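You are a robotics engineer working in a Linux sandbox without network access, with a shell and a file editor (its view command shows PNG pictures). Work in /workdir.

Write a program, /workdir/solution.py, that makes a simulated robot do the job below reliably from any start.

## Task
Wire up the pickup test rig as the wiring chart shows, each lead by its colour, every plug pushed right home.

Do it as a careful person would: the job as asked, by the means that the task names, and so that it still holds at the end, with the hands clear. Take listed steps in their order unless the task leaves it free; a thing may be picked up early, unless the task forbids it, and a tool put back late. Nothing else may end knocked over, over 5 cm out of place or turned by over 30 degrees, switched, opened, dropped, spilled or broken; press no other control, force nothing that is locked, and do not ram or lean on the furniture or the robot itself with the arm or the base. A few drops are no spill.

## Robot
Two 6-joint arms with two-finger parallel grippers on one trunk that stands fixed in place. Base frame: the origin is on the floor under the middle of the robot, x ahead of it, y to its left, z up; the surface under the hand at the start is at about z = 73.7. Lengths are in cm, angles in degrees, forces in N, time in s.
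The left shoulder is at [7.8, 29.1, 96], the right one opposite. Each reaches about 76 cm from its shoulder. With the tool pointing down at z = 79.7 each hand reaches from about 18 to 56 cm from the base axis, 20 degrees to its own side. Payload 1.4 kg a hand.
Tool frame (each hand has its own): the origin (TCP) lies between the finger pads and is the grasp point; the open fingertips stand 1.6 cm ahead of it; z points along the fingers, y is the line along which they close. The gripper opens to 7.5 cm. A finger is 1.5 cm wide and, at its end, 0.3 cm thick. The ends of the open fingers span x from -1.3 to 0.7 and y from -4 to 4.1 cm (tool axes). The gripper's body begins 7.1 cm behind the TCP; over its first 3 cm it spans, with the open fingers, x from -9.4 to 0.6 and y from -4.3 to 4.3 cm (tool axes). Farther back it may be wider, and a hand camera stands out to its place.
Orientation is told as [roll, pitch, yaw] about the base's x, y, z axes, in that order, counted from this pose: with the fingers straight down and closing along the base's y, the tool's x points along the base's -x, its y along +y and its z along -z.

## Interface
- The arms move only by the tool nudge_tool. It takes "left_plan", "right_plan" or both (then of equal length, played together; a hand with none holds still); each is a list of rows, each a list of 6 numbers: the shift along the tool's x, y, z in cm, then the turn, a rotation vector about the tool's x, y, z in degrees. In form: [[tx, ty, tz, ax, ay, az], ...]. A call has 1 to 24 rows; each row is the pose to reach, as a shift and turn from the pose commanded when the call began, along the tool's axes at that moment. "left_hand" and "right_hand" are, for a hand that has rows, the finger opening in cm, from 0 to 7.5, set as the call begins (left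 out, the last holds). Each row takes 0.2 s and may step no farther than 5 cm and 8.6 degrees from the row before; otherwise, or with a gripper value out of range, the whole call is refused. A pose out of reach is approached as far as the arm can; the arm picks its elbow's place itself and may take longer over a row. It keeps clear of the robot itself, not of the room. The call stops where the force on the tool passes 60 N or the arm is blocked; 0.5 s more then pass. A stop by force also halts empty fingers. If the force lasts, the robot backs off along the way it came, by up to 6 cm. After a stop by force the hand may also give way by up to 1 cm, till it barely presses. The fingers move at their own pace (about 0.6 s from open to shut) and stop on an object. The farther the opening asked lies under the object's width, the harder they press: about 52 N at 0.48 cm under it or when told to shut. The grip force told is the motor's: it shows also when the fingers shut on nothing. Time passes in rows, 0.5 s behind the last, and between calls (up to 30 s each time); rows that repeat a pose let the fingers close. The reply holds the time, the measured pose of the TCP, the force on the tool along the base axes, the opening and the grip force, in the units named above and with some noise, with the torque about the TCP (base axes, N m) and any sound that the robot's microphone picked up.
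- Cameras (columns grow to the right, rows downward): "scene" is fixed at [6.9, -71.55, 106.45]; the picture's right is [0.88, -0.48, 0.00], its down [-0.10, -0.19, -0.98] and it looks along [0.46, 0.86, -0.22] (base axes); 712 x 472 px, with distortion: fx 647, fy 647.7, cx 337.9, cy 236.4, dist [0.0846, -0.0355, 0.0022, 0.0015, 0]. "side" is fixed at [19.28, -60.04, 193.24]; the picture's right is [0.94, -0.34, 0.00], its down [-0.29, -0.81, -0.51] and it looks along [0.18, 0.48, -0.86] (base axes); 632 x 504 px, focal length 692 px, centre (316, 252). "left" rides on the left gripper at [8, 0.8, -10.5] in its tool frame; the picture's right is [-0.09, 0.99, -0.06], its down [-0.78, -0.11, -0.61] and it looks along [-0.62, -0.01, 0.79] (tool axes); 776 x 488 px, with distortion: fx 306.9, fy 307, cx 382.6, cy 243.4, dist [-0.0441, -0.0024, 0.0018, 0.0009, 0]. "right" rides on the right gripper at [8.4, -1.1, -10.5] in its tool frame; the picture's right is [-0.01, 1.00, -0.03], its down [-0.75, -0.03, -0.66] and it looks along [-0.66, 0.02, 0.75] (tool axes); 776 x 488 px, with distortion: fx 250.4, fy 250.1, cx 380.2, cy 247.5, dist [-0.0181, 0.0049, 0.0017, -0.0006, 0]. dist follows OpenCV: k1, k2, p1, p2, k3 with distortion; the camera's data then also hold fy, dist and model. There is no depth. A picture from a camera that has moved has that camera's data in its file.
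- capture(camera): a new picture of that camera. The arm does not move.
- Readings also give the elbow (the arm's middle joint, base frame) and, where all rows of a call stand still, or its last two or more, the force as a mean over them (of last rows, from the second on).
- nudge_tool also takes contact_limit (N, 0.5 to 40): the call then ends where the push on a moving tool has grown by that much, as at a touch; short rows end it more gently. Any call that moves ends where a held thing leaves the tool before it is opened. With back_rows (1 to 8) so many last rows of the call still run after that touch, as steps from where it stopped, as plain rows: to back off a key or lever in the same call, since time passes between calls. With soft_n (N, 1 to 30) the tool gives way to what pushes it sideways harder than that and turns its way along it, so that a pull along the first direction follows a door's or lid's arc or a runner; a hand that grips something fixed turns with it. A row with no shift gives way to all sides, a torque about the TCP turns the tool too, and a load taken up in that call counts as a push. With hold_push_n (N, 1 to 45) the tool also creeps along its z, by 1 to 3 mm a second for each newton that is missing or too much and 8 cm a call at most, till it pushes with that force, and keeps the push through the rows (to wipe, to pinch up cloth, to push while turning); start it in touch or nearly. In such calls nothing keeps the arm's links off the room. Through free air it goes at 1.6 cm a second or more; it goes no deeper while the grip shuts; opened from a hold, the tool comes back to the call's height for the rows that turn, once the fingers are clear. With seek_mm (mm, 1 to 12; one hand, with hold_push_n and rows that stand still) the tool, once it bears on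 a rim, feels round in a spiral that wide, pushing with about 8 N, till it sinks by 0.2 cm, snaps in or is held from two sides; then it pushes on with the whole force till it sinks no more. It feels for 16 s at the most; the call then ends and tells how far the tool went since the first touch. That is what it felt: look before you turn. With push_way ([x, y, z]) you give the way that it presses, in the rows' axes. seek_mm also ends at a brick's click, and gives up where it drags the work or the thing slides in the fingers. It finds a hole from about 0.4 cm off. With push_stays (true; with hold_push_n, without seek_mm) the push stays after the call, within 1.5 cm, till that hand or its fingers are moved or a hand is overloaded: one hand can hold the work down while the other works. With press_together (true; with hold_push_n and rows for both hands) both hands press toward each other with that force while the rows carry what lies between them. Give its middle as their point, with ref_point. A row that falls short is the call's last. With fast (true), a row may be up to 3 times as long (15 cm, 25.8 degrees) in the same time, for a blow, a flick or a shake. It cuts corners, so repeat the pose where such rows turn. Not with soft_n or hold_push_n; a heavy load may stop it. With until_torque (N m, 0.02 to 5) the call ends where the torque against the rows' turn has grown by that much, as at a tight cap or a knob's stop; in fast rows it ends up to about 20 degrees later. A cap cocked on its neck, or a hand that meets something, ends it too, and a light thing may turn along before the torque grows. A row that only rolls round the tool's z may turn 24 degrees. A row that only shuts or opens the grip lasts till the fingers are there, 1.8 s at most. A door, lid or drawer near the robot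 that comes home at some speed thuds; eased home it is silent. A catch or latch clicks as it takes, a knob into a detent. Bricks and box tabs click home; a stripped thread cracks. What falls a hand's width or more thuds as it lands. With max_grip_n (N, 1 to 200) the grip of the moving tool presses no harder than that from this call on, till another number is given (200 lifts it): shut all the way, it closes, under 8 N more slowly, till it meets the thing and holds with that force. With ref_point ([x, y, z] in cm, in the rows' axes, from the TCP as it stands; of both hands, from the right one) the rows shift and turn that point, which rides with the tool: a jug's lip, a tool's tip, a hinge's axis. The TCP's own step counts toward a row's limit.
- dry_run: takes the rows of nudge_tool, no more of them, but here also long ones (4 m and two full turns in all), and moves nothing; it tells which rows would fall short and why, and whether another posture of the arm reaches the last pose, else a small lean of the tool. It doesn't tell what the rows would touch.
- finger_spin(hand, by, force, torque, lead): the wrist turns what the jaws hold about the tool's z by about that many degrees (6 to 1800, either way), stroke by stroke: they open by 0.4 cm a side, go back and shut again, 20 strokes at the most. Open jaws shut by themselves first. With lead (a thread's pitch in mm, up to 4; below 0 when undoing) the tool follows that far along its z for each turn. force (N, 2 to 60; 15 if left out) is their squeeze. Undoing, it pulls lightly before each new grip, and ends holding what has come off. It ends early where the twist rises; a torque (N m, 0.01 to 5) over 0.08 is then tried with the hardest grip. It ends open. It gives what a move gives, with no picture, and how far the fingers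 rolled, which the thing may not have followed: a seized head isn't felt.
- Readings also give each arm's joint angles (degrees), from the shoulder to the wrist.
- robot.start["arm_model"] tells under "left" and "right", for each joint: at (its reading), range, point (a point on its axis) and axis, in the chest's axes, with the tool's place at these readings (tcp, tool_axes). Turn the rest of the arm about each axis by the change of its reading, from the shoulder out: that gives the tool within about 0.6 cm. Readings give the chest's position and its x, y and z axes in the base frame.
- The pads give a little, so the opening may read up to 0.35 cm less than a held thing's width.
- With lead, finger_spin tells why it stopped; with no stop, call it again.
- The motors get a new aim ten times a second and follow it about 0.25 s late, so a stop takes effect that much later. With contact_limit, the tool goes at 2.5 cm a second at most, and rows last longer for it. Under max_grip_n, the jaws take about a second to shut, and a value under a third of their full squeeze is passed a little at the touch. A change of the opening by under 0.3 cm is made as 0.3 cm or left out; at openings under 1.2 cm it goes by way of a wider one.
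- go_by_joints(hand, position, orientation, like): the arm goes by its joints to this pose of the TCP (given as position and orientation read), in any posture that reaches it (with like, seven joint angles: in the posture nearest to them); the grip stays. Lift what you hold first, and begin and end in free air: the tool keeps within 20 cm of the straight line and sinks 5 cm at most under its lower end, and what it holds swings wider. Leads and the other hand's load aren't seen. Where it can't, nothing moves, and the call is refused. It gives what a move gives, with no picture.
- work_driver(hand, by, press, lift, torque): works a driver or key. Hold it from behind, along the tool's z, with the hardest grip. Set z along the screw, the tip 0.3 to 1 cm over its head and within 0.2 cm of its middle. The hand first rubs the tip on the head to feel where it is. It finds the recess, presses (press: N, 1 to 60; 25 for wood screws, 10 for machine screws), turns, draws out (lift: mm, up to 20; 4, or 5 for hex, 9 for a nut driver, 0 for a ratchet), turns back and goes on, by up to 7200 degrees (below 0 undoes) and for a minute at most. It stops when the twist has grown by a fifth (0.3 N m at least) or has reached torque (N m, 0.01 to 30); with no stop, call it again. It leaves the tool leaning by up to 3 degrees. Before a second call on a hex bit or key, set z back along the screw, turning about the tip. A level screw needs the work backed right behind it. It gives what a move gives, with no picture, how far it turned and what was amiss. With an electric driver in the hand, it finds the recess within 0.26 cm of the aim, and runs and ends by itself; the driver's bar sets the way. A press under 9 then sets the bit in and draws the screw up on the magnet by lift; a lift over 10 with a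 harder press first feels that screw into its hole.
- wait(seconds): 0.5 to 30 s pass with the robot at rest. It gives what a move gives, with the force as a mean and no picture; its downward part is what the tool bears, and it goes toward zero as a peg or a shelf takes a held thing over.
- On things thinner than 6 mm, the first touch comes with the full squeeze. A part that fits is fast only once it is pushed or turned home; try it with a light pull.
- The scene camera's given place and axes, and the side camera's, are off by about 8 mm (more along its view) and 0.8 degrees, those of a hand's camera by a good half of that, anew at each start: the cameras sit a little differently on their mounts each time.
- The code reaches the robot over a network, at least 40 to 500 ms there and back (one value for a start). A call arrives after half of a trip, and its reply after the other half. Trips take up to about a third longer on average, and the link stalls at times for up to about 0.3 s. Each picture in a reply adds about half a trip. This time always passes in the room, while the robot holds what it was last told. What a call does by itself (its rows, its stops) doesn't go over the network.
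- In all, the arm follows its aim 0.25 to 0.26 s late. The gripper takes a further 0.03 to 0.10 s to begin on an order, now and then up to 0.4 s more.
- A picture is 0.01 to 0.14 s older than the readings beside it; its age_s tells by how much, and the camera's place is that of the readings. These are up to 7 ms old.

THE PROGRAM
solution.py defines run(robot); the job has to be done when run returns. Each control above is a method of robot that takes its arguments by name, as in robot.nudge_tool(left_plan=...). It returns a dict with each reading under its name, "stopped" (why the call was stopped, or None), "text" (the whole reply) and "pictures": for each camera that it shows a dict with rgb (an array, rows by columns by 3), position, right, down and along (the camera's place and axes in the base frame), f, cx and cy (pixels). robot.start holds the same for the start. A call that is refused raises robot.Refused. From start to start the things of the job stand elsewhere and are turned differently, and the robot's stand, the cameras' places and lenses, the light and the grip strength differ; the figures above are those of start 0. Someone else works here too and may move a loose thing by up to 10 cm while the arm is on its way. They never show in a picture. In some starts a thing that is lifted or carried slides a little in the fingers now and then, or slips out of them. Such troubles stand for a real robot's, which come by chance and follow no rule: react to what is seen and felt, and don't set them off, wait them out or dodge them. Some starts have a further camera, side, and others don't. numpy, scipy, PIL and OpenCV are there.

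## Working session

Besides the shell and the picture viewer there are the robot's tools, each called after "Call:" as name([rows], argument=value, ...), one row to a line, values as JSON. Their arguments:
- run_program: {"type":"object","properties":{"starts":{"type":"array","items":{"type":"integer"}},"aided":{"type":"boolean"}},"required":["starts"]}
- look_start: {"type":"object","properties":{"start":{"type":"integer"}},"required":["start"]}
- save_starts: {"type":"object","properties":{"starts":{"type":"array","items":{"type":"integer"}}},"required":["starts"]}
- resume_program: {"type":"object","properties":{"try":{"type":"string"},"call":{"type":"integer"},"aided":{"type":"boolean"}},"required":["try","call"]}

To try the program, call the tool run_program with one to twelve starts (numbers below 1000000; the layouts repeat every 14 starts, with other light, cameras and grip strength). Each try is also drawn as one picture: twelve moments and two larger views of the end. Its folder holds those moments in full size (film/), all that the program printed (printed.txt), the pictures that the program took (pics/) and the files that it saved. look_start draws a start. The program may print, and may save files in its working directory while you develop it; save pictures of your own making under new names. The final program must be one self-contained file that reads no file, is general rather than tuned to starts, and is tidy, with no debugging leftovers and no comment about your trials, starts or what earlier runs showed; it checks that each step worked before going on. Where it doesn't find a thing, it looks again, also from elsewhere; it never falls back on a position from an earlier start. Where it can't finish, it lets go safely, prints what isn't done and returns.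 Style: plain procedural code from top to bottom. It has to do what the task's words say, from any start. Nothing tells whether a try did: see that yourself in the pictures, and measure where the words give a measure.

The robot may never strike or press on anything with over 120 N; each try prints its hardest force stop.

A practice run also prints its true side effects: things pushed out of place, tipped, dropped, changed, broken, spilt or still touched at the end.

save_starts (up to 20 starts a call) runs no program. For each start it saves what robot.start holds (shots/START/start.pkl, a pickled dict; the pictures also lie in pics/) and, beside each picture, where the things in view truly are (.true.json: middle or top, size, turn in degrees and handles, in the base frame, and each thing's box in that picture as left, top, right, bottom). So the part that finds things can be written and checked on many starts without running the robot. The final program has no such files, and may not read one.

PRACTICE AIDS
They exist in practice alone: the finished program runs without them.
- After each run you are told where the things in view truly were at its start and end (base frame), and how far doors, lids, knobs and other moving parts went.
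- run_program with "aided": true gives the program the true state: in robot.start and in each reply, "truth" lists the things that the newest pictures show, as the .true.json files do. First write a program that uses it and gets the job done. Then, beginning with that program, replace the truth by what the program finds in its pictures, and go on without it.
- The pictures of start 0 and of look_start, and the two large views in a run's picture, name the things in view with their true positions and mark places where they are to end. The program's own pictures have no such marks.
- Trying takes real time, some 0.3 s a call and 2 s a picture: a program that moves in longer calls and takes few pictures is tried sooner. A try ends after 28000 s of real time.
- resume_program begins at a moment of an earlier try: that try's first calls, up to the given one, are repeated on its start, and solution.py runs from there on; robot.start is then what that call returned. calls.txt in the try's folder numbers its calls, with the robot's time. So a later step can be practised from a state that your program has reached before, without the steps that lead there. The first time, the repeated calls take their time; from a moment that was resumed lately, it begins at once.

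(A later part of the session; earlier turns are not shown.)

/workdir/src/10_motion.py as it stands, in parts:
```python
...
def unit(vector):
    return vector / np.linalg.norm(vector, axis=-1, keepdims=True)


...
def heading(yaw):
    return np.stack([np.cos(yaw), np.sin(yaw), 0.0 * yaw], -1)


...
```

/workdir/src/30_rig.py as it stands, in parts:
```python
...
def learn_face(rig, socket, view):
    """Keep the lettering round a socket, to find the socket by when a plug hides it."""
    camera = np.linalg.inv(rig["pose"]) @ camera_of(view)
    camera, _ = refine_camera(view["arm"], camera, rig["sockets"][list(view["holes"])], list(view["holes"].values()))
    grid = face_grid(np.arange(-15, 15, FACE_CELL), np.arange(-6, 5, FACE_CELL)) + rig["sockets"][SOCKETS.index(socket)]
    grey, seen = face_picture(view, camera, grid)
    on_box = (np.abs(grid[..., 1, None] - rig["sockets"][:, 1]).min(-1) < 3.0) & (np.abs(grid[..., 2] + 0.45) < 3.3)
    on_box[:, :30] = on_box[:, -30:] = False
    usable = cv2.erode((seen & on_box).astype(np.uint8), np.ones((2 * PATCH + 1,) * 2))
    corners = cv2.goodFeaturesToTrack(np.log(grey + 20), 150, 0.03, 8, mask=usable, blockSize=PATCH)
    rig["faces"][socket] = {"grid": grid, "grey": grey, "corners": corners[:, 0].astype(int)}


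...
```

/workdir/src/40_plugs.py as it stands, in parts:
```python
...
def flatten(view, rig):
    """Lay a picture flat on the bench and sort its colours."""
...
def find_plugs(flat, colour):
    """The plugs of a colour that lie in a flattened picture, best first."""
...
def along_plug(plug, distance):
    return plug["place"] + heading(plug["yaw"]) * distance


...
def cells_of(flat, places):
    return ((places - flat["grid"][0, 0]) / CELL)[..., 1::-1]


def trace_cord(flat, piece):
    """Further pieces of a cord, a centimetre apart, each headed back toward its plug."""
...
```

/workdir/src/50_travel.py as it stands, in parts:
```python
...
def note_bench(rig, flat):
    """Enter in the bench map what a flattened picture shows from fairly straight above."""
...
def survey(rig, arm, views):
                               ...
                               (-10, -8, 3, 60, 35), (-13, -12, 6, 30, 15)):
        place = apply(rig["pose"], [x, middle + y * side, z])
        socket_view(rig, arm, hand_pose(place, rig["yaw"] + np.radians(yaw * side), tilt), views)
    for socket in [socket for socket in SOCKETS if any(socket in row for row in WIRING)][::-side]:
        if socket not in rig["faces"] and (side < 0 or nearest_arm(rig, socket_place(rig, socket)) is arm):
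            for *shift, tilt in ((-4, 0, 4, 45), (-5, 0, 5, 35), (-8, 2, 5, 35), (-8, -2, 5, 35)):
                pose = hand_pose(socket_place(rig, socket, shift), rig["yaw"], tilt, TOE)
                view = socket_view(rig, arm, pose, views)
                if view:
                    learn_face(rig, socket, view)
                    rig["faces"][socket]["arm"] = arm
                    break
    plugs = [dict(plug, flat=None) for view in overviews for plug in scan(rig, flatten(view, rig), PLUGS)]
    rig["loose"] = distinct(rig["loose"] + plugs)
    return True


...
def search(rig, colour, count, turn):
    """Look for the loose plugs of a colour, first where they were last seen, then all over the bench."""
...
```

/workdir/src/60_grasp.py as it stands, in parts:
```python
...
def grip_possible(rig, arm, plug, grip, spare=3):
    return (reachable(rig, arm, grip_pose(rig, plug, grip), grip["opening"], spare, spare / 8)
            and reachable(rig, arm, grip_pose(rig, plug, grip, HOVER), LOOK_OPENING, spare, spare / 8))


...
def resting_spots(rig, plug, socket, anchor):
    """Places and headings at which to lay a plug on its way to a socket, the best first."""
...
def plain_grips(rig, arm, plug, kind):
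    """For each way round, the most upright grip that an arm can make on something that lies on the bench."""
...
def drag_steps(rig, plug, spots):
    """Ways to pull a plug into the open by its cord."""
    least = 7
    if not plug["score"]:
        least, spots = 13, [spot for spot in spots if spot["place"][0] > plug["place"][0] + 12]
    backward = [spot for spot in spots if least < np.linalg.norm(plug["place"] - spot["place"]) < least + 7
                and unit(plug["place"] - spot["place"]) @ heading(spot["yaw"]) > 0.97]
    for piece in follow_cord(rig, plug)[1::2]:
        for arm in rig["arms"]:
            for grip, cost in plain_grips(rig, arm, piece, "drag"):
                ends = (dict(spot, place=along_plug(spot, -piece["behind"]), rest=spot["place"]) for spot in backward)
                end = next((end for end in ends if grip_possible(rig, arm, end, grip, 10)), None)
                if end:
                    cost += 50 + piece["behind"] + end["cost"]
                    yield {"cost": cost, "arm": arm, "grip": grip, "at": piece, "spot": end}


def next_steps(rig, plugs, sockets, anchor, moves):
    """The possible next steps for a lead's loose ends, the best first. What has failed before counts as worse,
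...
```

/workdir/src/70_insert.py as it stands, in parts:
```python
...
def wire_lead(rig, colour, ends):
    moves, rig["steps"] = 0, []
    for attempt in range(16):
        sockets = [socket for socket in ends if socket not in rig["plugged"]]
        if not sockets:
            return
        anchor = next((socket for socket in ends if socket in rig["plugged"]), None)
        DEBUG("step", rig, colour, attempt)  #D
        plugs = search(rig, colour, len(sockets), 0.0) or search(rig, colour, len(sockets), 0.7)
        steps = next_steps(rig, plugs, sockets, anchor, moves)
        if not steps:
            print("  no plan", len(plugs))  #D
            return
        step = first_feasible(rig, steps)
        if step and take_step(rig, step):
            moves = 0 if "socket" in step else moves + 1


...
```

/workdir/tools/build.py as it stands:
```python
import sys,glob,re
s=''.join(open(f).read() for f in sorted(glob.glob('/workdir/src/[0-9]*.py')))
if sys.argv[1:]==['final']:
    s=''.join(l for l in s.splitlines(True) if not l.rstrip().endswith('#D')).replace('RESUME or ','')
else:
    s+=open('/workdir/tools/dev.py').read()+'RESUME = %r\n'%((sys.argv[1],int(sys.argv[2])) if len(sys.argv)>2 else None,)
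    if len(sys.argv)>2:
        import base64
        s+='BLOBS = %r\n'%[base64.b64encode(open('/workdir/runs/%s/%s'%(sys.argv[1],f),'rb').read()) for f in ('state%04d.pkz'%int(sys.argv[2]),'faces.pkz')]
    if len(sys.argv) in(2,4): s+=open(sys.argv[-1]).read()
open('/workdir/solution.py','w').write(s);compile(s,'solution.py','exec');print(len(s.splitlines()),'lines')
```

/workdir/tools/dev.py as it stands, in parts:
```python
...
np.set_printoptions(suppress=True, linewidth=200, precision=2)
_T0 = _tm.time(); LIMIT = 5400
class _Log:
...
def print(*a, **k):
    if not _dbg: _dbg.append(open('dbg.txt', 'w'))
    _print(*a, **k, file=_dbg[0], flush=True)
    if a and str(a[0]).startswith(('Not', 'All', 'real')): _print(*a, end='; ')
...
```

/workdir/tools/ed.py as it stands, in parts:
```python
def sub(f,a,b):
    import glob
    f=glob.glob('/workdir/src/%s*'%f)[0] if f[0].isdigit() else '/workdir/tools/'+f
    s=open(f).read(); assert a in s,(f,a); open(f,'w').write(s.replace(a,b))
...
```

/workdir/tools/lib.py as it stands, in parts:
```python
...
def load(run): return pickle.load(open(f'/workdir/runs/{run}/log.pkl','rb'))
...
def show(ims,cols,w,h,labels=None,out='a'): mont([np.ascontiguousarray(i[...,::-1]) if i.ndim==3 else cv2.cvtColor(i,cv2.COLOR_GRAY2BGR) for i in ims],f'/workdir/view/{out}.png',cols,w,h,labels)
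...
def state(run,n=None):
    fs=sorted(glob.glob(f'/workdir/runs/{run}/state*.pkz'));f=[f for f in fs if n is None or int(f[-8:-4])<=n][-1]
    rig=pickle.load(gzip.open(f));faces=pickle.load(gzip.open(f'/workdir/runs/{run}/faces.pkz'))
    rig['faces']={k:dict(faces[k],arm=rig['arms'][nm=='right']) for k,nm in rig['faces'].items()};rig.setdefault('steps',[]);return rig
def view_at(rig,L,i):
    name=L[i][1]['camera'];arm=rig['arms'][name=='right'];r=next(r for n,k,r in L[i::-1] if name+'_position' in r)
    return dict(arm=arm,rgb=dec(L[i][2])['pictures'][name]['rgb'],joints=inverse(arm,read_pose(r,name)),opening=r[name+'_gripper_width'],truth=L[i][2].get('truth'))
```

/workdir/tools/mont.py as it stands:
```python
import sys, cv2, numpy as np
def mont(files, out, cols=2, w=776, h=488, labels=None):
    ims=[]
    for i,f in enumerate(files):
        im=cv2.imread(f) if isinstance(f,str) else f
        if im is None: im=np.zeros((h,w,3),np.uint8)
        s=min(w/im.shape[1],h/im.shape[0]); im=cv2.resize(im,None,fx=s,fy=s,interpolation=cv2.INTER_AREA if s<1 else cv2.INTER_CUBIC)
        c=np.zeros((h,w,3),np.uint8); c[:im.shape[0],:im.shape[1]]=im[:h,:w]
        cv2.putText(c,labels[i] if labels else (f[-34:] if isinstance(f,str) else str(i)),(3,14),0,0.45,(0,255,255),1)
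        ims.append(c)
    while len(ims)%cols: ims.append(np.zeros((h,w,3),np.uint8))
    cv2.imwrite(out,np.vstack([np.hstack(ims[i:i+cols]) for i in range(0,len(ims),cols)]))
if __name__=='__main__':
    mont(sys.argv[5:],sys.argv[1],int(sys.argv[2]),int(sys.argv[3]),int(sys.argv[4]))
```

```bash
cd /workdir && cat tools/steps.py tools/holds.py tools/lib.py; python3 tools/steps.py 026 | cut -c1-900
```

```text
import sys,re,glob
args=[a for a in sys.argv[1:] if not a.startswith('-')];odd='-o' in sys.argv
for run in [r for a in args for r in sorted(glob.glob(f'/workdir/runs/{a}'+('' if '_' in a else '_*')))]:
    txt=open(f'{run}/dbg.txt').read();B=txt.split('\n== ')[1:];print(run.split('/')[-1],len(B),'steps', 'SURVEY:'+' '.join(set(re.findall('NO ROUTE|SHORT',txt.split('\n== ')[0]))))
    for blk in B:
        L=blk.split('\n');m=re.match(r"(\w+) \('?(\w*)'?,? ?(\d*)\) #(\d+) t (\S+)",L[0]);o=[];f=None;bad=False
        for l in L[1:]:
            if l.startswith(' plan'):
                g=re.match(r' plan (\w)\w+ \[ *(\S+) +(\S+).*?tilt (\S+) rev (\d) -> (.*) cost',l);to=re.sub(r' +',' ',re.sub(r'array|[()\[\],]|\.\d*','',g[6])).strip().replace(' ',',')
                o.append('%s(%.0f,%.0f)t%sr%s>%s'%(g[1],float(g[2]),float(g[3]),g[4],g[5],to));bad|='DRAG' in to
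            elif l.startswith('  width'): o.append('w'+l.split()[1]);w=float(l.split()[1]);bad|=not(0.9<w<1.05 or 1.2<w<1.36)
            elif l.startswith('  pin'):
                bad|=any(x[0]=='p' for x in o);o.append('p%.0f'%float(l.split('pitch')[1].split()[0])+('/%d'%(int(l.split()[-1])-90) if 'TRUE' in l else ''))
            elif l.startswith('    sway'): o.append('s'+l.split()[1]);bad|=float(l.split()[1])>.7
            elif l.startswith('  gathered'): o.append('UP')
            elif l.startswith('  hold'): bad|=any(x[0]=='h' for x in o);o.append('h'+re.sub(r'[() ]','',l[6:]))
            elif l.startswith('    push'):
                f=l.split()[1]
                if o[-1]=='snap': o[-1]+=f
            elif 'HEARD' in l: o.append(l.split('heard: ')[1][:-2]);bad|=o[-1]!='snap'
            elif l.startswith('  gap'):
                g=re.search(r' (None|[-\d.]+) \[? *([-\d.]+)',l);o.append('g%s(%s)'%(g[1],g[2][:3]));bad|=g[1]=='None'
            else:
                for k,v in (('NO ROUTE','NOROUTE'),('lost at','LOST'),('no plan','NOPLAN'),('left the tool','LEFT'),('blocked','BLOCK'),('SHORT','SHORT'),('    back','BACK'),('NO MATCH','NOMATCH'),('settled','settle'),('SETTLE','SETTLEREF'),('Error','ERROR'),('NOTE',l.strip()[:40])):
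                    if k in l:
                        bad=True
                        if o[-1:]!=[v]: o.append(v)
                        break
        if bad or not odd or (m[3] and int(m[3])>5): print(' ',m[2][:1],m[3],'#'+m[4],' '.join(o))
import sys,re,glob
for run in [r for a in sys.argv[1:] for r in sorted(glob.glob(f'/workdir/runs/{a}_*'))]:
    L=open(run+'/dbg.txt').read().split('\n');i=0
    while i<len(L):
        if L[i].startswith('  hold'):
            h=L[i][7:];o=[];j=i+1;last=None;first=None
            while j<len(L) and not L[j].startswith('  gap'):
                l=L[j];j+=1
                if 'HEARD' in l:o.append('S')
                if 'blocked' in l:o.append('B')
                m=re.match(r'    push (\d+) reached \S+ \[(.*?)\] \[(.*?)\] (\S+) TRUE \[(\S+),.*\] (\S+) (\S+)',l)
                if m:
                    p=[float(x) for x in m[2].split()]
                    if first is None:first=float(m[5]);o.append('(%.2f %.2f)'%(p[1],p[2]))
                    if m[5]!=last or o[-1]=='S':o.append('%s:%.1f'%(m[1],float(m[5])-first))
                    last=m[5]
            if j<len(L):
                s=re.match(r'  gap (.*?) (None|[-\d.]+) ',L[j])
                if s[1] in ('IN','INPUT','tuner OUT','selector OUT') or '-a' in sys.argv:print(run[-10:].replace('start',''),s[1][:5],h.replace(' ',''),' '.join(o),'g',s[2])
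            i=j
        i+=1
import pickle,sys,glob,cv2,numpy as np
sys.path.insert(0,'/workdir/tools')
from mont import mont
np.set_printoptions(suppress=True,linewidth=200,precision=2)
for _f in sorted(glob.glob('/workdir/src/[0-9]*.py')): exec(compile(open(_f).read(),_f,'exec'))
def dec(r):
    r=dict(r);r['pictures']={c:dict(p,rgb=cv2.imdecode(p['rgb'],1)) for c,p in r.get('pictures',{}).items()};return r
def load(run): return pickle.load(open(f'/workdir/runs/{run}/log.pkl','rb'))
def shots_of(L):
    out=[];last=L[0][2]
    for i,(n,kw,r) in enumerate(L):
        if n=='nudge_tool': last=r
        if n=='capture': out.append(dict(i=i,name=kw['camera'],rgb=dec(r)['pictures'][kw['camera']]['rgb'],reply=last,truth=r.get('truth')))
    return out
def show(ims,cols,w,h,labels=None,out='a'): mont([np.ascontiguousarray(i[...,::-1]) if i.ndim==3 else cv2.cvtColor(i,cv2.COLOR_GRAY2BGR) for i in ims],f'/workdir/view/{out}.png',cols,w,h,labels)
class Fake:
    def __init__(s,L): s.start=dec(L[0][2])
import gzip,time,os
def DEBUG(*a): pass
def state(run,n=None):
    fs=sorted(glob.glob(f'/workdir/runs/{run}/state*.pkz'));f=[f for f in fs if n is None or int(f[-8:-4])<=n][-1]
    rig=pickle.load(gzip.open(f));faces=pickle.load(gzip.open(f'/workdir/runs/{run}/faces.pkz'))
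    rig['faces']={k:dict(faces[k],arm=rig['arms'][nm=='right']) for k,nm in rig['faces'].items()};rig.setdefault('steps',[]);return rig
def view_at(rig,L,i):
    name=L[i][1]['camera'];arm=rig['arms'][name=='right'];r=next(r for n,k,r in L[i::-1] if name+'_position' in r)
    return dict(arm=arm,rgb=dec(L[i][2])['pictures'][name]['rgb'],joints=inverse(arm,read_pose(r,name)),opening=r[name+'_gripper_width'],truth=L[i][2].get('truth'))
026_start28 70 steps SURVEY:
  w 0 #102 l(29,18)t0r1>42,4,30 w1.28
  w 1 #129 r(31,22)t0r0>roll-20,35,-21,-60 w1.28
  w 2 #162 r(35,-21)t35r0>tuner,OUT w1.28 p-3/-6 s0.49 g0.94(1.3) h57,-55,44 snap24 g-0.14(1.2)
  w 3 #235 r(43,5)t35r0>INPUT w1.28 p2/0 s0.52 g0.7(1.1) h57,55,44 snap15 g-0.14(1.1)
  b 0 #303 l(31,29)t0r1>42,6,-105 w1.28
  b 1 #329 l(43,6)t35r0>selector,OUT w1.28
  b 2 #352 l(42,5)t0r0>32,-3,-90 w1.28
  b 3 #376 l(32,-3)t35r0>selector,OUT w1.28
  b 4 #403 r(32,-3)t0r1>44,0,-30 w1.28
  b 5 #434 l(44,-0)t35r0>selector,OUT w1.28
  b 6 #459 l(43,-2)t35r0>selector,OUT w1.28
  b 7 #482 r(24,28)t35r0>IN
  b 8 #499 r(43,-2)t35r0>IN w1.26 p-0/-1 s0.48 g1.02(1.4) h57,-55,44 snap27 g-0.1(1.4)
  b 9 #573 l(30,14)t0r1>42,6,30 w1.3
  b 10 #601 l(43,6)t35r0>selector,OUT w1.28
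  b 11 #621 l(43,6)t0r1>30,-10,-135 w1.28
  b 12 #649 r(30,-11)t0r1>45,-4,-45 w1.28
  b 13 #674 l(46,-4)t35r0>selector,OUT w1.28
  b 14 #695 l(45,-4)t15r0>44,6,60 w1.3
  b 15 #722 l(44,5)t35r0>selector,OUT w1.28
  r 0 #742 l(21,38)t-28r1>39,25,-60 w0.99
  r 1 #767 l(40,25)t35r0>NECK w0.99 p-1/0 s0.41 g0.38(1.5) h57,55,44 snap27 g-0.1(1.5)
  r 2 #836 l(23,42)t0r1>39,13,-90 w0.99
  r 3 #860 l(40,13)t35r0>A w0.99 p0/0 s0.40 g0.22(1.4) h61,45,44 snap18 g-0.14(1.4)
  y 0 #925 l(34,-13)t15r1>39,9,45 w0.99 UP
  y 1 #951 l(40,9)t35r0>B w1.01 p2/1 s0.37 g0.34(1.5) h61,45,44 snap24 g-0.14(1.5)
  y 2 #1020 l(43,-10)t25r1>38,33,90 w1.01 UP
  y 3 #1057 l(38,33)t35r0>MIDDLE w0.99 p0/1 s0.41 g0.46(1.4) h57,55,44 snap24 g-0.06(1.4)
  g 0 #1124 l(37,-1)t0r1>45,1,30 w0.34
  g 1 #1148 l(35,-3)t0r1>35,12,60 w0.99
  g 2 #1179 l(35,12)t0r0>33,22,60 w0.99
  g 3 #1206 l(33,22)t35r0>BRIDGE w1.01 p-6/-6 s0.40 g0.3(1.4) h52,-55,40 snap15 g-0.1(1.4)
  g 4 #1272 l(37,5)t0r1>30,1,-135 w0.99
  g 5 #1352 l(30,1)t35r0>C w0.99 p-2/-1 s0.36 g0.34(1.3) h57,45,44 snap21 g-0.14(1.3)
  c 0 #1423 g-0.14(1.2) g-0.14(1.3) g-0.1(1.4) g-0.14(1.3) g-0.14(1.6) g-0.18(1.3) g-0.1(1.5) g-0.1(1.4) g-0.14(1.5)
  b 0 #1455 l(44,6)t0r0>35,-6,-90 w1.3 NOTE held back [ 7.   9.5 -5.8] [ 4.2    settle NOTE held back [10.6  5.  -9.6] [ 3.67   UP settle NOTE held back [ 7.2  6.6 -4.8] [ 3.75   settle
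  b 1 #1488 r(42,4)t0r0>45,-3,-45 w1.32
  b 2 #1510 l(46,3)t15r0>39,-10,-60 w1.3 NOTE held back [ 4.9  9.  -1.6] [ 3.62   settle NOTE held back [14.5  4.6 -9.6] [ 4.44   UP settle
  b 3 #1546 l(39,-9)t35r0>selector,OUT w1.28
  b 4 #1569 r(39,-9)t0r1>45,-9,-45 w1.28
  b 5 #1592 l(45,-9)t35r0>selector,OUT w1.28
  b 6 #1613 r(45,-9)t0r0>39,-21,-60 w1.28
  b 7 #1637 l(39,-19)t35r0>selector,OUT w1.28
  b 8 #1659 r(39,-19)t0r0>38,-1,45 w1.28
  b 9 #1687 l(38,-2)t35r0>selector,OUT w1.28
  b 10 #1708 l(38,-2)t0r1>42,-6,30 w1.28
  b 11 #1731 l(42,-6)t35r0>selector,OUT w1.28
  b 12 #1755 l(43,-6)t0r1>32,-9,-120 w1.28
  b 13 #1787 l(32,-9)t35r0>selector,OUT w1.28
  b 14 #1811 l(32,-9)t0r1>30,-15,-135 w1.28
  b 15 #1834 l(32,-14)t35r0>selector,OUT w1.28
  c 0 #1861 g-0.14(1.2) g-0.14(1.3) g-0.06(1.4) g-0.22(0.9) g-0.1(1.4) g-0.18(1.4) g-0.1(1.5) g-0.1(1.4) g-0.14(1.4)
  b 0 #1894 l(32,-14)t35r0>selector,OUT w1.28
  b 1 #1921 l(32,-14)t0r1>38,1,45 w1.3
  b 2 #1952 l(38,2)t35r0>selector,OUT w1.28
  b 3 #1975 r(39,2)t0r0>44,-9,-15 w1.28
  b 4 #1999 r(43,-8)t0r0>38,-18,-75 w1.3
  b 5 #2021 l(38,-17)t35r0>selector,OUT w1.28
  b 6 #2043 r(38,-17)t0r0>38,-1,45 w1.3
  b 7 #2070 l(38,-2)t35r0>selector,OUT w1.32
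  b 8 #2091 l(37,-2)t0r1>42,-6,30 w1.28
  b 9 #2115 l(43,-6)t35r0>selector,OUT w1.28
  b 10 #2139 r(43,-6)t0r0>38,-18,-60 w1.28
  b 11 #2165 l(38,-16)t35r0>selector,OUT w1.3
  b 12 #2186 r(38,-16)t0r0>38,-1,45 w1.3
  b 13 #2212 r(38,-2)t0r0>44,-7,0 w1.28
  b 14 #2233 l(44,-8)t35r0>selector,OUT w1.3
  b 15 #2254 l(44,-8)t35r0>selector,OUT w1.28
  c 0 #2277 g-0.14(1.2) g-0.14(1.3) g-0.06(1.4) g-0.26(0.8) g-0.1(1.5) g-0.22(1.4) g-0.1(1.5) g-0.1(1.4) g-0.14(1.4)
    #2311 
026_start32 25 steps SURVEY:
  w 0 #96 r(28,16)t15r1>35,-25,-75 w1.27
  w 1 #127 r(35,-26)t35r0>tuner,OUT w1.3 p0/1 snap13 g-0.14(1.1)
  w 2 #177 r(27,9)t0r0>29,-31,-75 w1.32
  w 3 #209 r(29,-31)t35r0>INPUT w1.27 p-4/-6 s0.36 g0.58(1.0) h45,55,35 snap15 g-0.06(1.0)
  b 0 #273 r(34,-14)t0r0>36,-3,60 w1.3
  b 1 #322 r(36,-3)t35r0>selector,OUT w1.27 p-2/-3 snap10 g-0.18(1.6)
  b 2 #366 r(32,-11)t0r0>35,7,15 w1.32 UP
  b 3 #390 r(27,-11)t-15r0>35,-9,75 w1.3
  b 4 #412 r(34,-7)t35r0>IN w1.27 p1/0 snap13 g-0.22(1.5)
  r 0 #456 l(26,40)t-15r1>33,21,-105 w0.98
  r 1 #481 l(34,21)t35r0>NECK w0.98 p-5/-5 snap17 g0.02(1.5)
  r 2 #523 l(26,35)t-15r1>33,9,-105 w0.98
  r 3 #547 l(34,9)t35r0>A w0.98 p-4/-4 snap14 g-0.22(1.3)
  y 0 #591 r(22,-20)t-28r1>36,4,-15 w0.98 UP
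  y 1 #625 l(37,4)t0r0>35,22,30 w0.0
  y 2 #649 l(30,-18)t15r1>33,9,45 w0.98 UP
  y 3 #680 l(34,8)t0r0>30,19,60 w0.98
  y 4 #711 l(30,19)t35r0>MIDDLE w1.01 p-2/0 snap17 g0.02(1.5)
  y 5 #757 l(40,-4)t0r0>roll20,33,24,45 w1.01 NOROUTE UP
  y 6 #788 l(33,24)t35r0>B w0.98 p-14/-13 snap12 g-0.1(1.5)
  g 0 #833 r(23,-3)t35r0>C w0.98 p1/1 snap10 g-0.14(1.4)
  g 1 #878 l(30,2)t0r1>35,33,75 w0.98 UP
  g 2 #910 l(35,33)t35r0>BRIDGE w0.98 p-7/-6 snap14 g-0.1(1.5)
  c 0 #951 g-0.14(1.1) g-0.14(1.2) g-0.14(1.4) g-0.14(1.6) g-0.14(1.4) g-0.1(1.6) g-0.22(1.3) g-0.02(1.5) g-0.02(1.5) g-0.1(1.5)
    #987 
026_start34 31 steps SURVEY:
  w 0 #96 l(22,32)t-28r1>33,4,15 w1.29
  w 1 #124 r(33,5)t35r0>tuner,OUT w1.29 p-0/0 snap16 g-0.14(1.3)
  w 2 #173 r(26,10)t35r0>INPUT w1.29 p1/1 s0.34 g0.38(1.2) h57,-55,44 snap15 g-0.14(1.2)
  b 0 #243 l(19,35)t-28r1>30,6,-135 w1.29
  b 1 #269 l(31,6)t35r0>selector,OUT w1.29 p2/2 snap16 g-0.22(1.5)
  b 2 #315 l(26,31)t0r1>27,-3,90 w1.29
  b 3 #339 r(27,-3)t0r0>24,9,75 w1.25
  b 4 #362 l(24,8)t0r1>30,18,45 SHORT
  b 5 #374 settle r(24,8)t0r0>33,3,-30 w1.29
  b 6 #400 r(33,3)t35r0>IN w1.29 p-2/-2 snap10 g-0.14(1.6)
  r 0 #447 l(16,46)t0r0>roll20,35,28,0 w0.99
  r 1 #474 l(20,46)t35r0>NECK w0.99 p3/2 s2.39 BACK p3/2 s2.54 BACK p3/2 s0.41 g0.38(1.5) h52,55,36 g0.1(1.6) h45,-55,35 snap15 g-0.14(1.6)
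  r 2 #615 l(36,26)t0r0>35,13,-45 w0.99
  r 3 #646 l(35,14)t35r0>A w0.99 p-3/-1 s0.37 g-0.02(1.4) h61,45,44 snap0 g-0.14(1.4)
  y 0 #716 l(33,-1)t0r1>32,12,45 w1.39
  y 1 #733 l(34,-3)t0r1>35,16,45 w0.99
  y 2 #759 l(33,-1)t0r0>30,19,60 w1.02 NOTE held back [ 10.5   0.8 -18. ] [ 2.1 UP settle
  y 3 #798 l(37,13)t0r1>32,27,60 w0.96
  y 4 #820 l(31,19)t0r0>35,10,-30 w1.02
  y 5 #843 l(35,11)t35r0>B w0.99 p-11/-9 s0.34 g0.38(1.5) h61,45,44 snap15 g-0.14(1.5)
  y 6 #910 l(33,26)t0r0>32,34,90 w0.99
  y 7 #947 l(32,34)t35r0>MIDDLE w0.99 p-0/1 snap17 g-0.02(1.6)
  g 0 #993 l(20,11)t0r1>roll-20,33,6,30 w0.99
  g 1 #1021 l(34,6)t35r0>C w0.99 p-1/0 snap10 g-0.14(1.1)
  g 2 #1061 NOPLAN
  c 0 #1067 g-0.14(1.2) g-0.14(1.4) g-0.14(1.6) g-0.14(1.6) g-0.22(1.2) g-0.18(1.5) g-0.14(1.4) g-0.18(1.5) g0.02(1.5)
  g 0 #1100 r(16,6)t-28r1>DRAG20,28,-25,105 w0.23
  g 1 #1129 l(20,-7)t-15r1>roll-20,32,40,75 w0.99 UP
  g 2 #1159 l(33,40)t35r0>BRIDGE w0.99 p-1/0 s0.40 g0.1(1.4) h57,-55,44 snap15 g-0.14(1.4)
  c 0 #1220 g-0.14(1.2) g-0.14(1.3) g-0.14(1.5) g-0.18(1.6) g-0.26(1.1) g-0.18(1.5) g-0.14(1.4) g-0.18(1.5) g0.02(1.5) g-0.14(1.4)
    #1257 
026_start38 67 steps SURVEY:
  w 0 #102 r(43,10)t-15r0>39,-30,-60 w1.3
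  w 1 #136 r(40,-30)t35r0>tuner,OUT w1.3 p-5/-7 s0.43 g0.82(1.1) h57,-55,41 snap18 g-0.14(1.2)
  w 2 #204 r(42,-2)t35r0>INPUT w1.3 p1/0 s0.41 g0.58(1.1) h57,55,44 snap15 g-0.14(1.1)
  b 0 #271 l(35,33)t-15r0>41,7,0 w1.3
  b 1 #301 l(44,23)t0r1>29,7,150 w1.3
  b 2 #324 r(41,5)t35r0>selector,OUT w1.3 p0/-1 s0.40 g0.86(1.5) h61,-45,44 snap21 g-0.1(1.5)
  b 3 #387 r(29,7)t35r0>IN w1.27 p1/0 snap17 g-0.14(1.5)
  r 0 #436 l(31,20)t0r1>42,9,-105 w0.99
  r 1 #461 l(42,9)t35r0>NECK w0.99 p-2/-2 s0.42 g0.26(1.5) h57,55,44 snap21 g-0.14(1.5)
  r 2 #526 l(31,16)t0r1>41,1,-105 w0.99
  r 3 #549 l(41,1)t35r0>A w0.99
  r 4 #569 l(41,1)t0r0>38,-6,-120 w0.99
  r 5 #590 l(38,-6)t35r0>A w0.99
  r 6 #613 l(38,-6)t0r1>45,-3,30 w0.99
  r 7 #644 l(46,-2)t0r1>44,12,45 w1.08
  r 8 #670 l(44,11)t0r0>41,0,-60 w1.02
  r 9 #694 l(41,1)t35r0>A w0.99
  r 10 #717 r(41,0)t0r0>44,-6,-45 w0.99
  r 11 #740 l(44,-4)t35r0>A w0.99
  r 12 #762 l(44,-4)t15r0>44,12,30 w0.99
  r 13 #787 r(44,11)t25r0>45,1,-45 w0.99
  r 14 #811 l(45,2)t35r0>A w0.99
  r 15 #833 l(45,2)t15r0>45,-4,-45 w1.02
  y 0 #854 r(36,-15)t35r0>B w0.99 p-1/0 snap14 g-0.06(1.5)
  y 1 #899 l(33,-11)t0r0>42,19,0 w0.99 UP
  y 2 #932 l(42,19)t35r0>MIDDLE w0.99 p0/-1 snap17 g-0.14(1.6)
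  g 0 #973 r(32,-31)t0r0>36,-12,60 w0.99
  g 1 #1000 r(37,-12)t35r0>C w0.99 p-1/-1 snap10 g-0.14(1.1)
  g 2 #1041 l(36,-1)t0r0>DRAG6,28,17,-60 w0.22
  g 3 #1065 l(33,14)t0r0>42,25,0 w0.99
  g 4 #1087 l(42,25)t35r0>BRIDGE w0.99 p-6/-6 snap17 g-0.1(1.4)
  c 0 #1128 g-0.14(1.1) g-0.14(1.2) g-0.14(1.5) g-0.1(1.5) g-0.14(1.2) g-0.14(1.5) g-0.18(1.5) g-0.14(1.6) g-0.1(1.3)
  r 0 #1160 l(46,-3)t35r0>A w0.99
  r 1 #1186 l(45,-3)t25r0>38,19,45 w1.08
  r 2 #1212 l(37,19)t0r0>42,1,-15 w0.99
  r 3 #1234 l(42,2)t0r0>41,24,30 w0.99
  r 4 #1257 l(40,24)t0r0>45,6,-15 w0.99
  r 5 #1279 l(45,6)t35r0>A w0.99
  r 6 #1299 l(46,6)t0r0>41,0,-60 w0.99
  r 7 #1321 l(42,1)t35r0>A LOST
  r 8 #1328 l(41,1)t35r0>A LOST
  r 9 #1335 l(41,1)t0r0>47,4,60 w0.99
  r 10 #1360 l(47,3)t35r0>A w0.99
  r 11 #1380 l(47,2)t0r0>41,21,45 w0.99
  r 12 #1401 l(40,20)t35r0>A w0.99
  r 13 #1421 l(40,20)t0r0>41,1,-30 w0.99
  r 14 #1443 r(42,2)t0r1>47,-1,-75 w0.99
  r 15 #1467 l(47,-1)t35r0>A LOST
  c 0 #1476 g-0.14(1.1) g-0.14(1.2) g-0.14(1.5) g-0.06(1.5) g-0.14(1.2) g-0.1(1.5) g-0.22(1.5) g-0.14(1.6) g-0.14(1.4)
  r 0 #1509 l(47,-1)t35r0>A LOST
  r 1 #1519 l(47,-1)t15r0>38,19,45 w1.05
  r 2 #1543 l(37,19)t0r0>41,3,-30 w0.99
  r 3 #1565 l(42,4)t0r0>41,24,30 w0.99
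  r 4 #1587 l(41,24)t0r0>45,6,-15 w0.99
  r 5 #1609 l(45,6)t35r0>A w0.99
  r 6 #1629 l(45,6)t0r0>38,18,60 w0.99
  r 7 #1651 l(38,18)t35r0>A w0.99
  r 8 #1671 l(38,17)t0r0>41,3,-30 w0.99
  r 9 #1693 r(43,4)t0r0>42,-6,-45 w0.99
  r 10 #1716 l(42,-5)t35r0>A w0.99
  r 11 #1738 l(42,-5)t15r0>42,9,30 w0.99
  r 12 #1765 l(43,9)t0r0>45,3,15 w0.99
  r 13 #1784 l(45,2)t35r0>A w0.99
  r 14 #1807 l(45,2)t0r0>39,19,45 w0.0
  r 15 #1821 l(45,1)t0r1>35,16,60 SHORT
  c 0 #1831 settle g-0.14(1.1) g-0.14(1.2) g-0.14(1.5) g-0.1(1.5) g-0.14(1.2) g-0.1(1.4) g-0.14(1.5) g-0.14(1.6) g-0.14(1.4)
    #1867 
026_start39 21 steps SURVEY:
  w 0 #96 r(30,17)t0r0>38,-15,0 w1.3
  w 1 #125 r(38,-15)t35r0>tuner,OUT w1.3 p-2/-4 snap15 g-0.22(1.2)
  w 2 #175 r(32,14)t35r0>INPUT w1.3 p2/0 s0.41 g1.46(1.2) h57,-55,44 snap21 g-0.14(1.1)
  b 0 #250 l(21,37)t-28r1>roll20,29,3,-120 w1.3
  b 1 #277 l(30,2)t35r0>selector,OUT w1.3 p2/1 snap16 g-0.18(1.6)
  b 2 #325 l(28,30)t0r0>38,-7,0 w1.3
  b 3 #352 r(38,-7)t35r0>IN w1.28 p-6/-5 snap13 g-0.06(1.6)
  r 0 #398 l(34,44)t0r1>35,28,-90 w0.98
  r 1 #422 l(35,29)t35r0>NECK w1.0 p-0/1 snap14 g-0.06(1.6)
  r 2 #464 l(30,46)t35r0>A w0.98 p-1/0 snap17 g-0.02(1.4)
  y 0 #507 l(34,-1)t0r1>36,12,60 w0.98
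  y 1 #531 l(36,12)t35r0>B w1.0 p-1/0 snap14 g-0.14(1.5)
  y 2 #574 l(32,-2)t0r0>35,34,60 w1.0 UP
  y 3 #608 l(35,34)t35r0>MIDDLE w0.98 p-6/-5 snap12 g-0.06(1.5)
  g 0 #650 r(22,-6)t-15r1>38,12,-15 w0.98 UP
  g 1 #686 l(29,-7)t0r1>32,6,45 w0.98
  g 2 #718 l(32,6)t35r0>C w0.98 p-0/-1 snap8 g-0.18(1.3)
  g 3 #758 l(38,12)t0r0>38,42,15 w1.0 UP
  g 4 #789 l(38,42)t35r0>BRIDGE w0.98 p-14/-13 snap17 g-0.1(1.5)
  c 0 #829 g-0.14(1.2) g-0.14(1.3) g-0.1(1.6) g-0.14(1.6) g-0.22(1.2) g-0.14(1.5) g-0.06(1.5) g-0.14(1.6) g-0.1(1.6) g-0.06(1.5)
    #866 
026_start41 22 steps SURVEY:
  w 0 #96 l(29,29)t0r1>36,-9,15 w1.28
  w 1 #125 r(36,20)t35r0>tuner,OUT w1.29 p2/1 snap15 g-0.26(1.1)
  w 2 #183 r(37,-9)t35r0>INPUT LOST
  w 3 #190 r(37,-10)t0r0>38,-18,-45 w1.29
  w 4 #213 r(37,-18)t35r0>INPUT w1.28 p-1/-2 snap12 g-0.18(1.1)
  b 0 #257 l(22,46)t0r1>33,7,-120 w1.28
  b 1 #286 l(34,7)t35r0>selector,OUT w1.29 p-0/0 snap10 g-0.22(1.5)
  b 2 #334 l(23,34)t0r1>35,1,15 w1.28
  b 3 #360 r(35,2)t35r0>IN w1.3 p-4/-4 snap16 g-0.18(1.5)
  r 0 #402 l(30,51)t0r0>32,34,-75 w0.99
  r 1 #433 l(31,46)t35r0>NECK w0.98 p-1/-1 snap14 g-0.14(1.6)
  r 2 #476 l(31,34)t0r0>33,22,-30 w0.99
  r 3 #497 l(34,24)t35r0>A w0.98 p-8/-9 snap10 g-0.18(1.5)
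  y 0 #537 l(20,-8)t0r1>roll-20,33,18,30 w0.98 UP
  y 1 #570 l(34,18)t35r0>B w0.98 p-4/-4 snap8 g-0.14(1.6)
  y 2 #623 l(35,-4)t0r0>32,40,60 w0.99 UP
  y 3 #660 l(32,40)t35r0>MIDDLE w0.98 p-6/-6 snap10 g-0.14(1.6)
  g 0 #700 l(29,15)t35r0>C w0.99 p-1/0 NOMATCH s0.38 g0.26(1.3) h57,45,44 snap15 g-0.14(1.2)
  g 1 #760 l(29,3)t0r1>30,46,120 w1.0 UP
  g 2 #793 l(30,47)t35r0>BRIDGE w0.99 p-9/-9 snap10 g-0.14(1.4)
  c 0 #836 g-0.22(1.1) g-0.22(1.2) g-0.14(1.6) g-0.14(1.5) g-0.14(1.2) g-0.14(1.5) g-0.14(1.4) g-0.14(1.6) g-0.14(1.6) g-0.14(1.4)
    #873 
```

```bash
cd /workdir && grep -n "#106[0-9]\|#110[0-9]" -A3 runs/026_start34/dbg.txt | cut -c1-200 | head -60; python3 - <<'E'
exec(open('/workdir/tools/lib.py').read())
L=load('026_start34')
for i in list(range(1061,1068))+list(range(1100,1110)): print(i,L[i][0],L[i][1].get('camera'))
E
```

```text
540:  gap C -0.14 [1.16 0.66] (20, 29) #1061 TRUE [44.0, 7.5, 79.2] 4 91
541-
542:== step ('green', 2) #1061 t 1652.6 cpu 56
543:  seen green [16.23  5.81 75.53] 88 s0.57 #1067
544-  room 0.00
545-  no plan 1
546-
547:== step ('check', 0) #1067 t 1659.8 cpu 57
548-  gap INPUT -0.14 [1.27 0.52] (24, 35) #1073 TRUE [44.0, -24.1, 79.2] 1 90
549-  gap tuner OUT -0.14 [1.41 0.68] (23, 34) #1076 TRUE [44.2, -13.8, 79.2] -1 90
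550-  gap IN -0.14 [1.6  0.93] (23, 35) #1079 TRUE [44.3, -8.4, 79.2] -1 90
--
556:  gap MIDDLE 0.02 [1.58 0.86] (28, 37) #1100 TRUE [44.4, 34.9, 79.1] 2 91
557-
558:== step ('green', 0) #1100 t 1702.5 cpu 59
559:  seen green [16.43  5.9  75.53] 89 s0.52 #1106
560-  room 0.00
561- plan right [16.43  5.9  75.53] tilt -28 rev 1 -> DRAG20 (array([ 28.28, -25.7 ]), 105) cost 97 cpu 60
562-  grip {'tilt': -28.0, 'reversed': 1.0, 'roll': 0.0, 'radius': 0.22, 'aside': 0.0, 'along': 0.0, 'opening': 1.84, 'crowding': 0.0} TRUE [16.5, 6.1, 75.5] 92 90
1061 capture left
1062 dry_run None
1063 nudge_tool None
1064 capture left
1065 dry_run None
1066 nudge_tool None
1067 capture left
1100 capture left
1101 dry_run None
1102 nudge_tool None
1103 capture left
1104 dry_run None
1105 nudge_tool None
1106 capture left
1107 dry_run None
1108 nudge_tool None
1109 dry_run None
```

```bash
cd /workdir && OMP_NUM_THREADS=1 python3 - <<'E'
exec(open('/workdir/tools/lib.py').read())
L=load('026_start34');ims=[]
for n,i in ((1061,1067),(1100,1106)):
    rig=state('026_start34',n);v=view_at(rig,L,i);flat=flatten(v,rig)
    plugs=[dict(p,flat=flat) for p in find_plugs(flat,'green')];p=plugs[0]
    back=2.4
    pcs=trace_cord(flat,dict(p,place=along_plug(p,-back),behind=back))
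    print([(tuple(q['place'][:2].round().astype(int).tolist())) for q in pcs])
    im=flat['rgb'].copy()
    for q in pcs: cv2.circle(im,tuple(cells_of(flat,q['place']).astype(int).tolist()),2,(255,0,255),-1)
    ims+= [v['rgb'],im[::-1,::-1]]
show(ims,2,700,480)
E
```

```text
[(16, 2), (16, 1), (16, 0), (16, -1), (17, -2), (17, -3), (17, -4), (17, -5), (17, -6), (17, -7), (17, -7), (18, -8), (18, -9), (18, -10), (19, -11), (19, -12), (19, -13), (20, -14), (20, -15), (21, -16), (22, -16), (22, -17), (23, -18), (24, -18)]
[(16, 3), (16, 2), (17, 1), (17, 0), (17, -1), (17, -2), (17, -3), (17, -4), (17, -5), (18, -6), (18, -7), (18, -8), (18, -9), (18, -10), (19, -11), (19, -12), (20, -13), (20, -14), (21, -15), (21, -16), (22, -16), (23, -17), (23, -18)]
```

View /workdir/view/a.png

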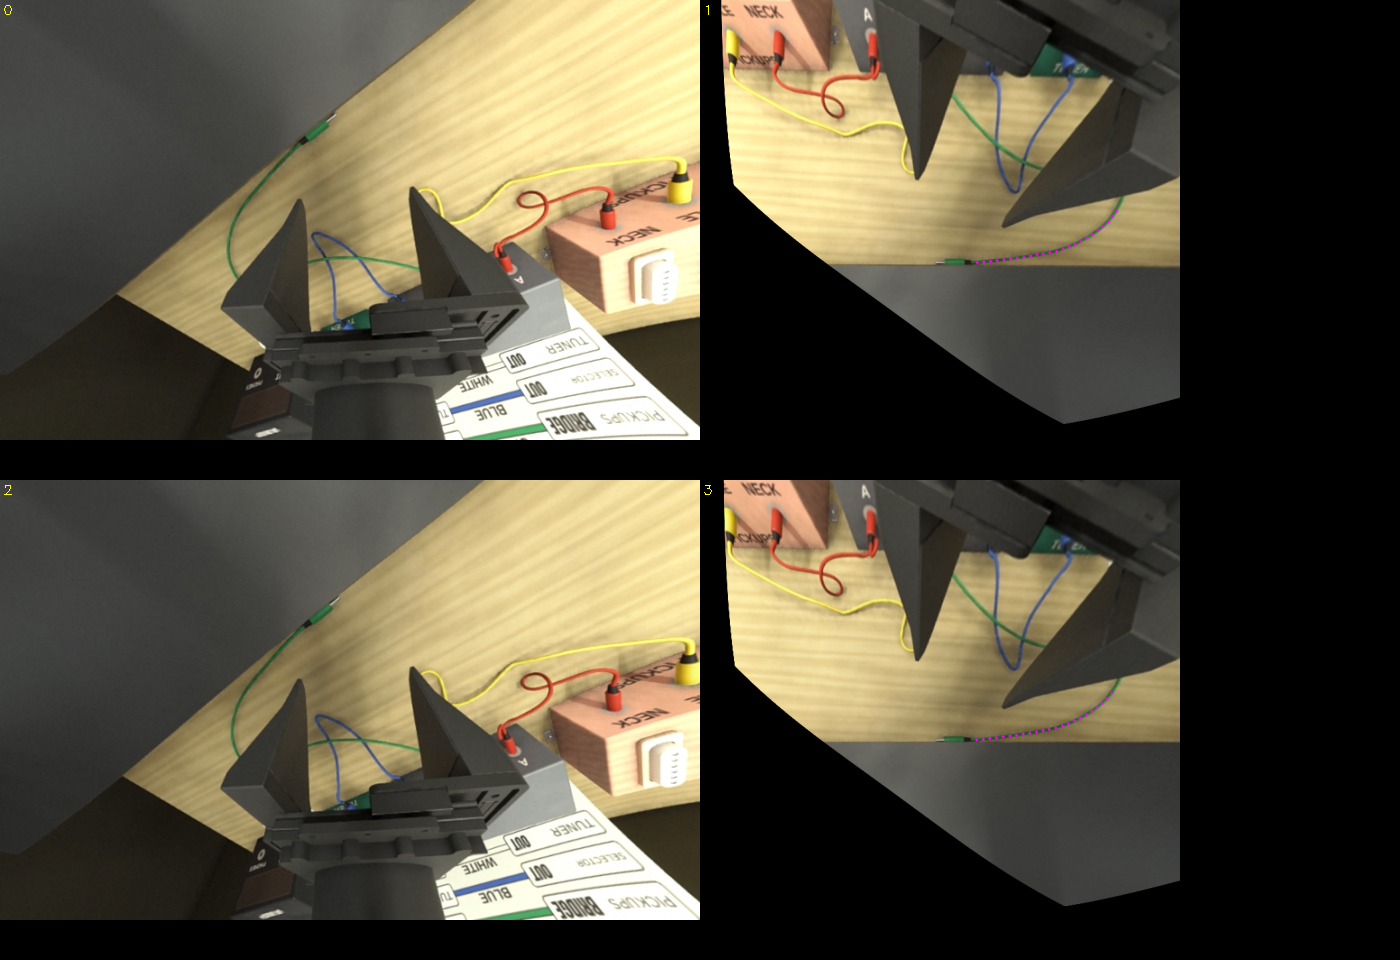

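```bash
cd /workdir && cat > /tmp/t.py <<'E'
exec(open('/workdir/tools/lib.py').read())
L=load('026_start34');ims=[]
for n,i in ((1061,1067),(1100,1106)):
    rig=state('026_start34',n);v=view_at(rig,L,i);flat=flatten(v,rig);note_bench(rig,flat)
    plug=[dict(p,flat=flat) for p in find_plugs(flat,'green')][0]
    back=2.4
    pcs=trace_cord(flat,dict(plug,place=along_plug(plug,-back),behind=back))
    spots=resting_spots(rig,plug,'BRIDGE','C');least=7
    backward = [spot for spot in spots if least < np.linalg.norm(plug["place"] - spot["place"]) < least + 7
                and unit(plug["place"] - spot["place"]) @ heading(spot["yaw"]) > 0.97]
    print(len(spots),len(backward),sorted({round(np.degrees(s['yaw'])) for s in backward}))
    for piece in pcs:
        for arm in rig['arms']:
            for grip,cost in plain_grips(rig,arm,piece,'drag'):
                ends=[dict(spot, place=along_plug(spot, -piece["behind"])) for spot in backward]
                print(' ',piece['behind'],piece['place'],arm['name'],grip['tilt'],grip['reversed'],[sum(grip_possible(rig,arm,e,grip,s) for e in ends) for s in (10,5,3)], sum(grip_possible(rig,arm,e,dict(grip,tilt=0),5) for e in ends))
E
OMP_NUM_THREADS=1 python3 /tmp/t.py
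```

```text
9682 113 [-165, -150, -135, -120, -105, 120, 135, 150, 165, 180]
  21.4 [ 20.37 -14.89  75.53] right -28 1 [np.int64(0), np.int64(4), np.int64(4)] 5
  22.4 [ 20.94 -15.72  75.53] right -28 1 [np.int64(0), np.int64(0), np.int64(4)] 3
  23.4 [ 21.58 -16.48  75.53] right -15 1 [np.int64(0), np.int64(0), np.int64(4)] 3
  24.4 [ 22.27 -17.2   75.53] right -15 1 [np.int64(0), np.int64(0), np.int64(0)] 3
  25.4 [ 23.06 -17.81  75.53] right -15 1 [np.int64(0), np.int64(0), np.int64(0)] 0
  26.4 [ 23.86 -18.42  75.53] right -15 1 [np.int64(0), np.int64(0), np.int64(0)] 0
9682 115 [-165, -150, -135, -120, -105, 105, 120, 135, 150, 165, 180]
  20.4 [ 20.11 -13.94  75.53] right -28 1 [np.int64(3), np.int64(4), np.int64(5)] 6
  21.4 [ 20.64 -14.79  75.53] right -28 1 [np.int64(1), np.int64(5), np.int64(5)] 6
  22.4 [ 21.25 -15.58  75.53] right -15 1 [np.int64(1), np.int64(4), np.int64(4)] 4
  23.4 [ 21.86 -16.37  75.53] right -15 1 [np.int64(1), np.int64(1), np.int64(5)] 4
  24.4 [ 22.59 -17.06  75.53] right 25 0 [np.int64(0), np.int64(0), np.int64(1)] 5
  24.4 [ 22.59 -17.06  75.53] right -15 1 [np.int64(1), np.int64(1), np.int64(1)] 4
  25.4 [ 23.31 -17.75  75.53] right 25 0 [np.int64(0), np.int64(0), np.int64(0)] 4
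  25.4 [ 23.31 -17.75  75.53] right -15 1 [np.int64(1), np.int64(1), np.int64(1)] 1
```

```bash
cd /workdir && cat tools/ed.py && cat > /tmp/e.py <<'E'
exec(open('/workdir/tools/ed.py').read())
sub('60','''                ends = (dict(spot, place=along_plug(spot, -piece["behind"]), rest=spot["place"]) for spot in backward)
                end = next((end for end in ends if grip_possible(rig, arm, end, grip, 10)), None)
''','''                ends = (dict(spot, place=along_plug(spot, -piece["behind"]), yaw=spot["yaw"] + turn, rest=spot["place"])
                        for turn in (0, 0.7, -0.7) for spot in backward)
                end = next((end for end in ends if grip_possible(rig, arm, end, grip, 6)), None)
''')
sub('70','''        plugs = search(rig, colour, len(sockets), 0.0) or search(rig, colour, len(sockets), 0.7)
        steps = next_steps(rig, plugs, sockets, anchor, moves)
        if not steps:
            print("  no plan", len(plugs))  #D
            return
''','''        for turn in (0.0, 0.7):
            steps = next_steps(rig, search(rig, colour, len(sockets), turn), sockets, anchor, moves)
            if steps:
                break
            print("  no plan")  #D
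        else:
            return
''')
sub('30','''    rig["faces"][socket] = {"grid": grid, "grey": grey, "corners": corners[:, 0].astype(int)}
''','''    if corners is not None:
        rig["faces"][socket] = {"grid": grid, "grey": grey, "corners": corners[:, 0].astype(int), "arm": view["arm"]}
    return corners is not None
''')
sub('50','''                if view:
                    learn_face(rig, socket, view)
                    rig["faces"][socket]["arm"] = arm
                    break
''','''                if view and learn_face(rig, socket, view):
                    break
''')
E
python3 /tmp/e.py && cat > /tmp/t.py <<'E'
exec(open('/workdir/tools/lib.py').read())
L=load('026_start34');ims=[]
for n,i in ((1061,1067),(1100,1106)):
    rig=state('026_start34',n);v=view_at(rig,L,i);flat=flatten(v,rig);note_bench(rig,flat)
    plug=[dict(p,flat=flat) for p in find_plugs(flat,'green')][0]
    view_of=lambda *a,**k:None
    t=time.time()
    for s in next_steps(rig,[plug],['BRIDGE'],'C',0): print(s['key'],round(s['cost']),s['at']['place'],s['spot']['place'],round(np.degrees(s['spot']['yaw'])))
    print(time.time()-t)
E
OMP_NUM_THREADS=1 python3 /tmp/t.py
```

```text
def sub(f,a,b):
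    import glob
    f=glob.glob('/workdir/src/%s*'%f)[0] if f[0].isdigit() else '/workdir/tools/'+f
    s=open(f).read(); assert a in s,(f,a); open(f,'w').write(s.replace(a,b))
def fn(f,name,new):
    import glob,re
    f=glob.glob('/workdir/src/%s*'%f)[0];s=open(f).read();a=s.index('def %s('%name);m=re.search(r'\n\n\n(?=\S)|\n*\Z',s[a:]);open(f,'w').write(s[:a]+new.strip('\n')+s[a+m.start():])
  room 0.00
['drag', 'right', 1] 107 [ 20.94 -15.72  75.53] [ 34.2  -20.9   75.53] 80
['drag', 'right', 1] 107 [ 22.27 -17.2   75.53] [ 35.2  -22.63  75.53] 80
['drag', 'right', 1] 113 [ 23.86 -18.42  75.53] [ 37.7  -25.86  75.53] 80
0.36570000648498535
  room 0.00
['drag', 'right', 1] 97 [ 20.11 -13.94  75.53] [ 28.28 -25.7   75.53] 105
['drag', 'right', 1] 97 [ 21.25 -15.58  75.53] [ 28.8  -27.64  75.53] 105
['drag', 'right', 1] 99 [ 22.59 -17.06  75.53] [ 29.32 -29.57  75.53] 105
['drag', 'right', 0] 100 [ 22.59 -17.06  75.53] [ 35.2  -22.63  75.53] 80
0.20560455322265625
```

```bash
cd /workdir && sed -i 's/LIMIT = 5400/LIMIT = 7500/' tools/dev.py && python3 tools/build.py
```

```text
1686 lines
```

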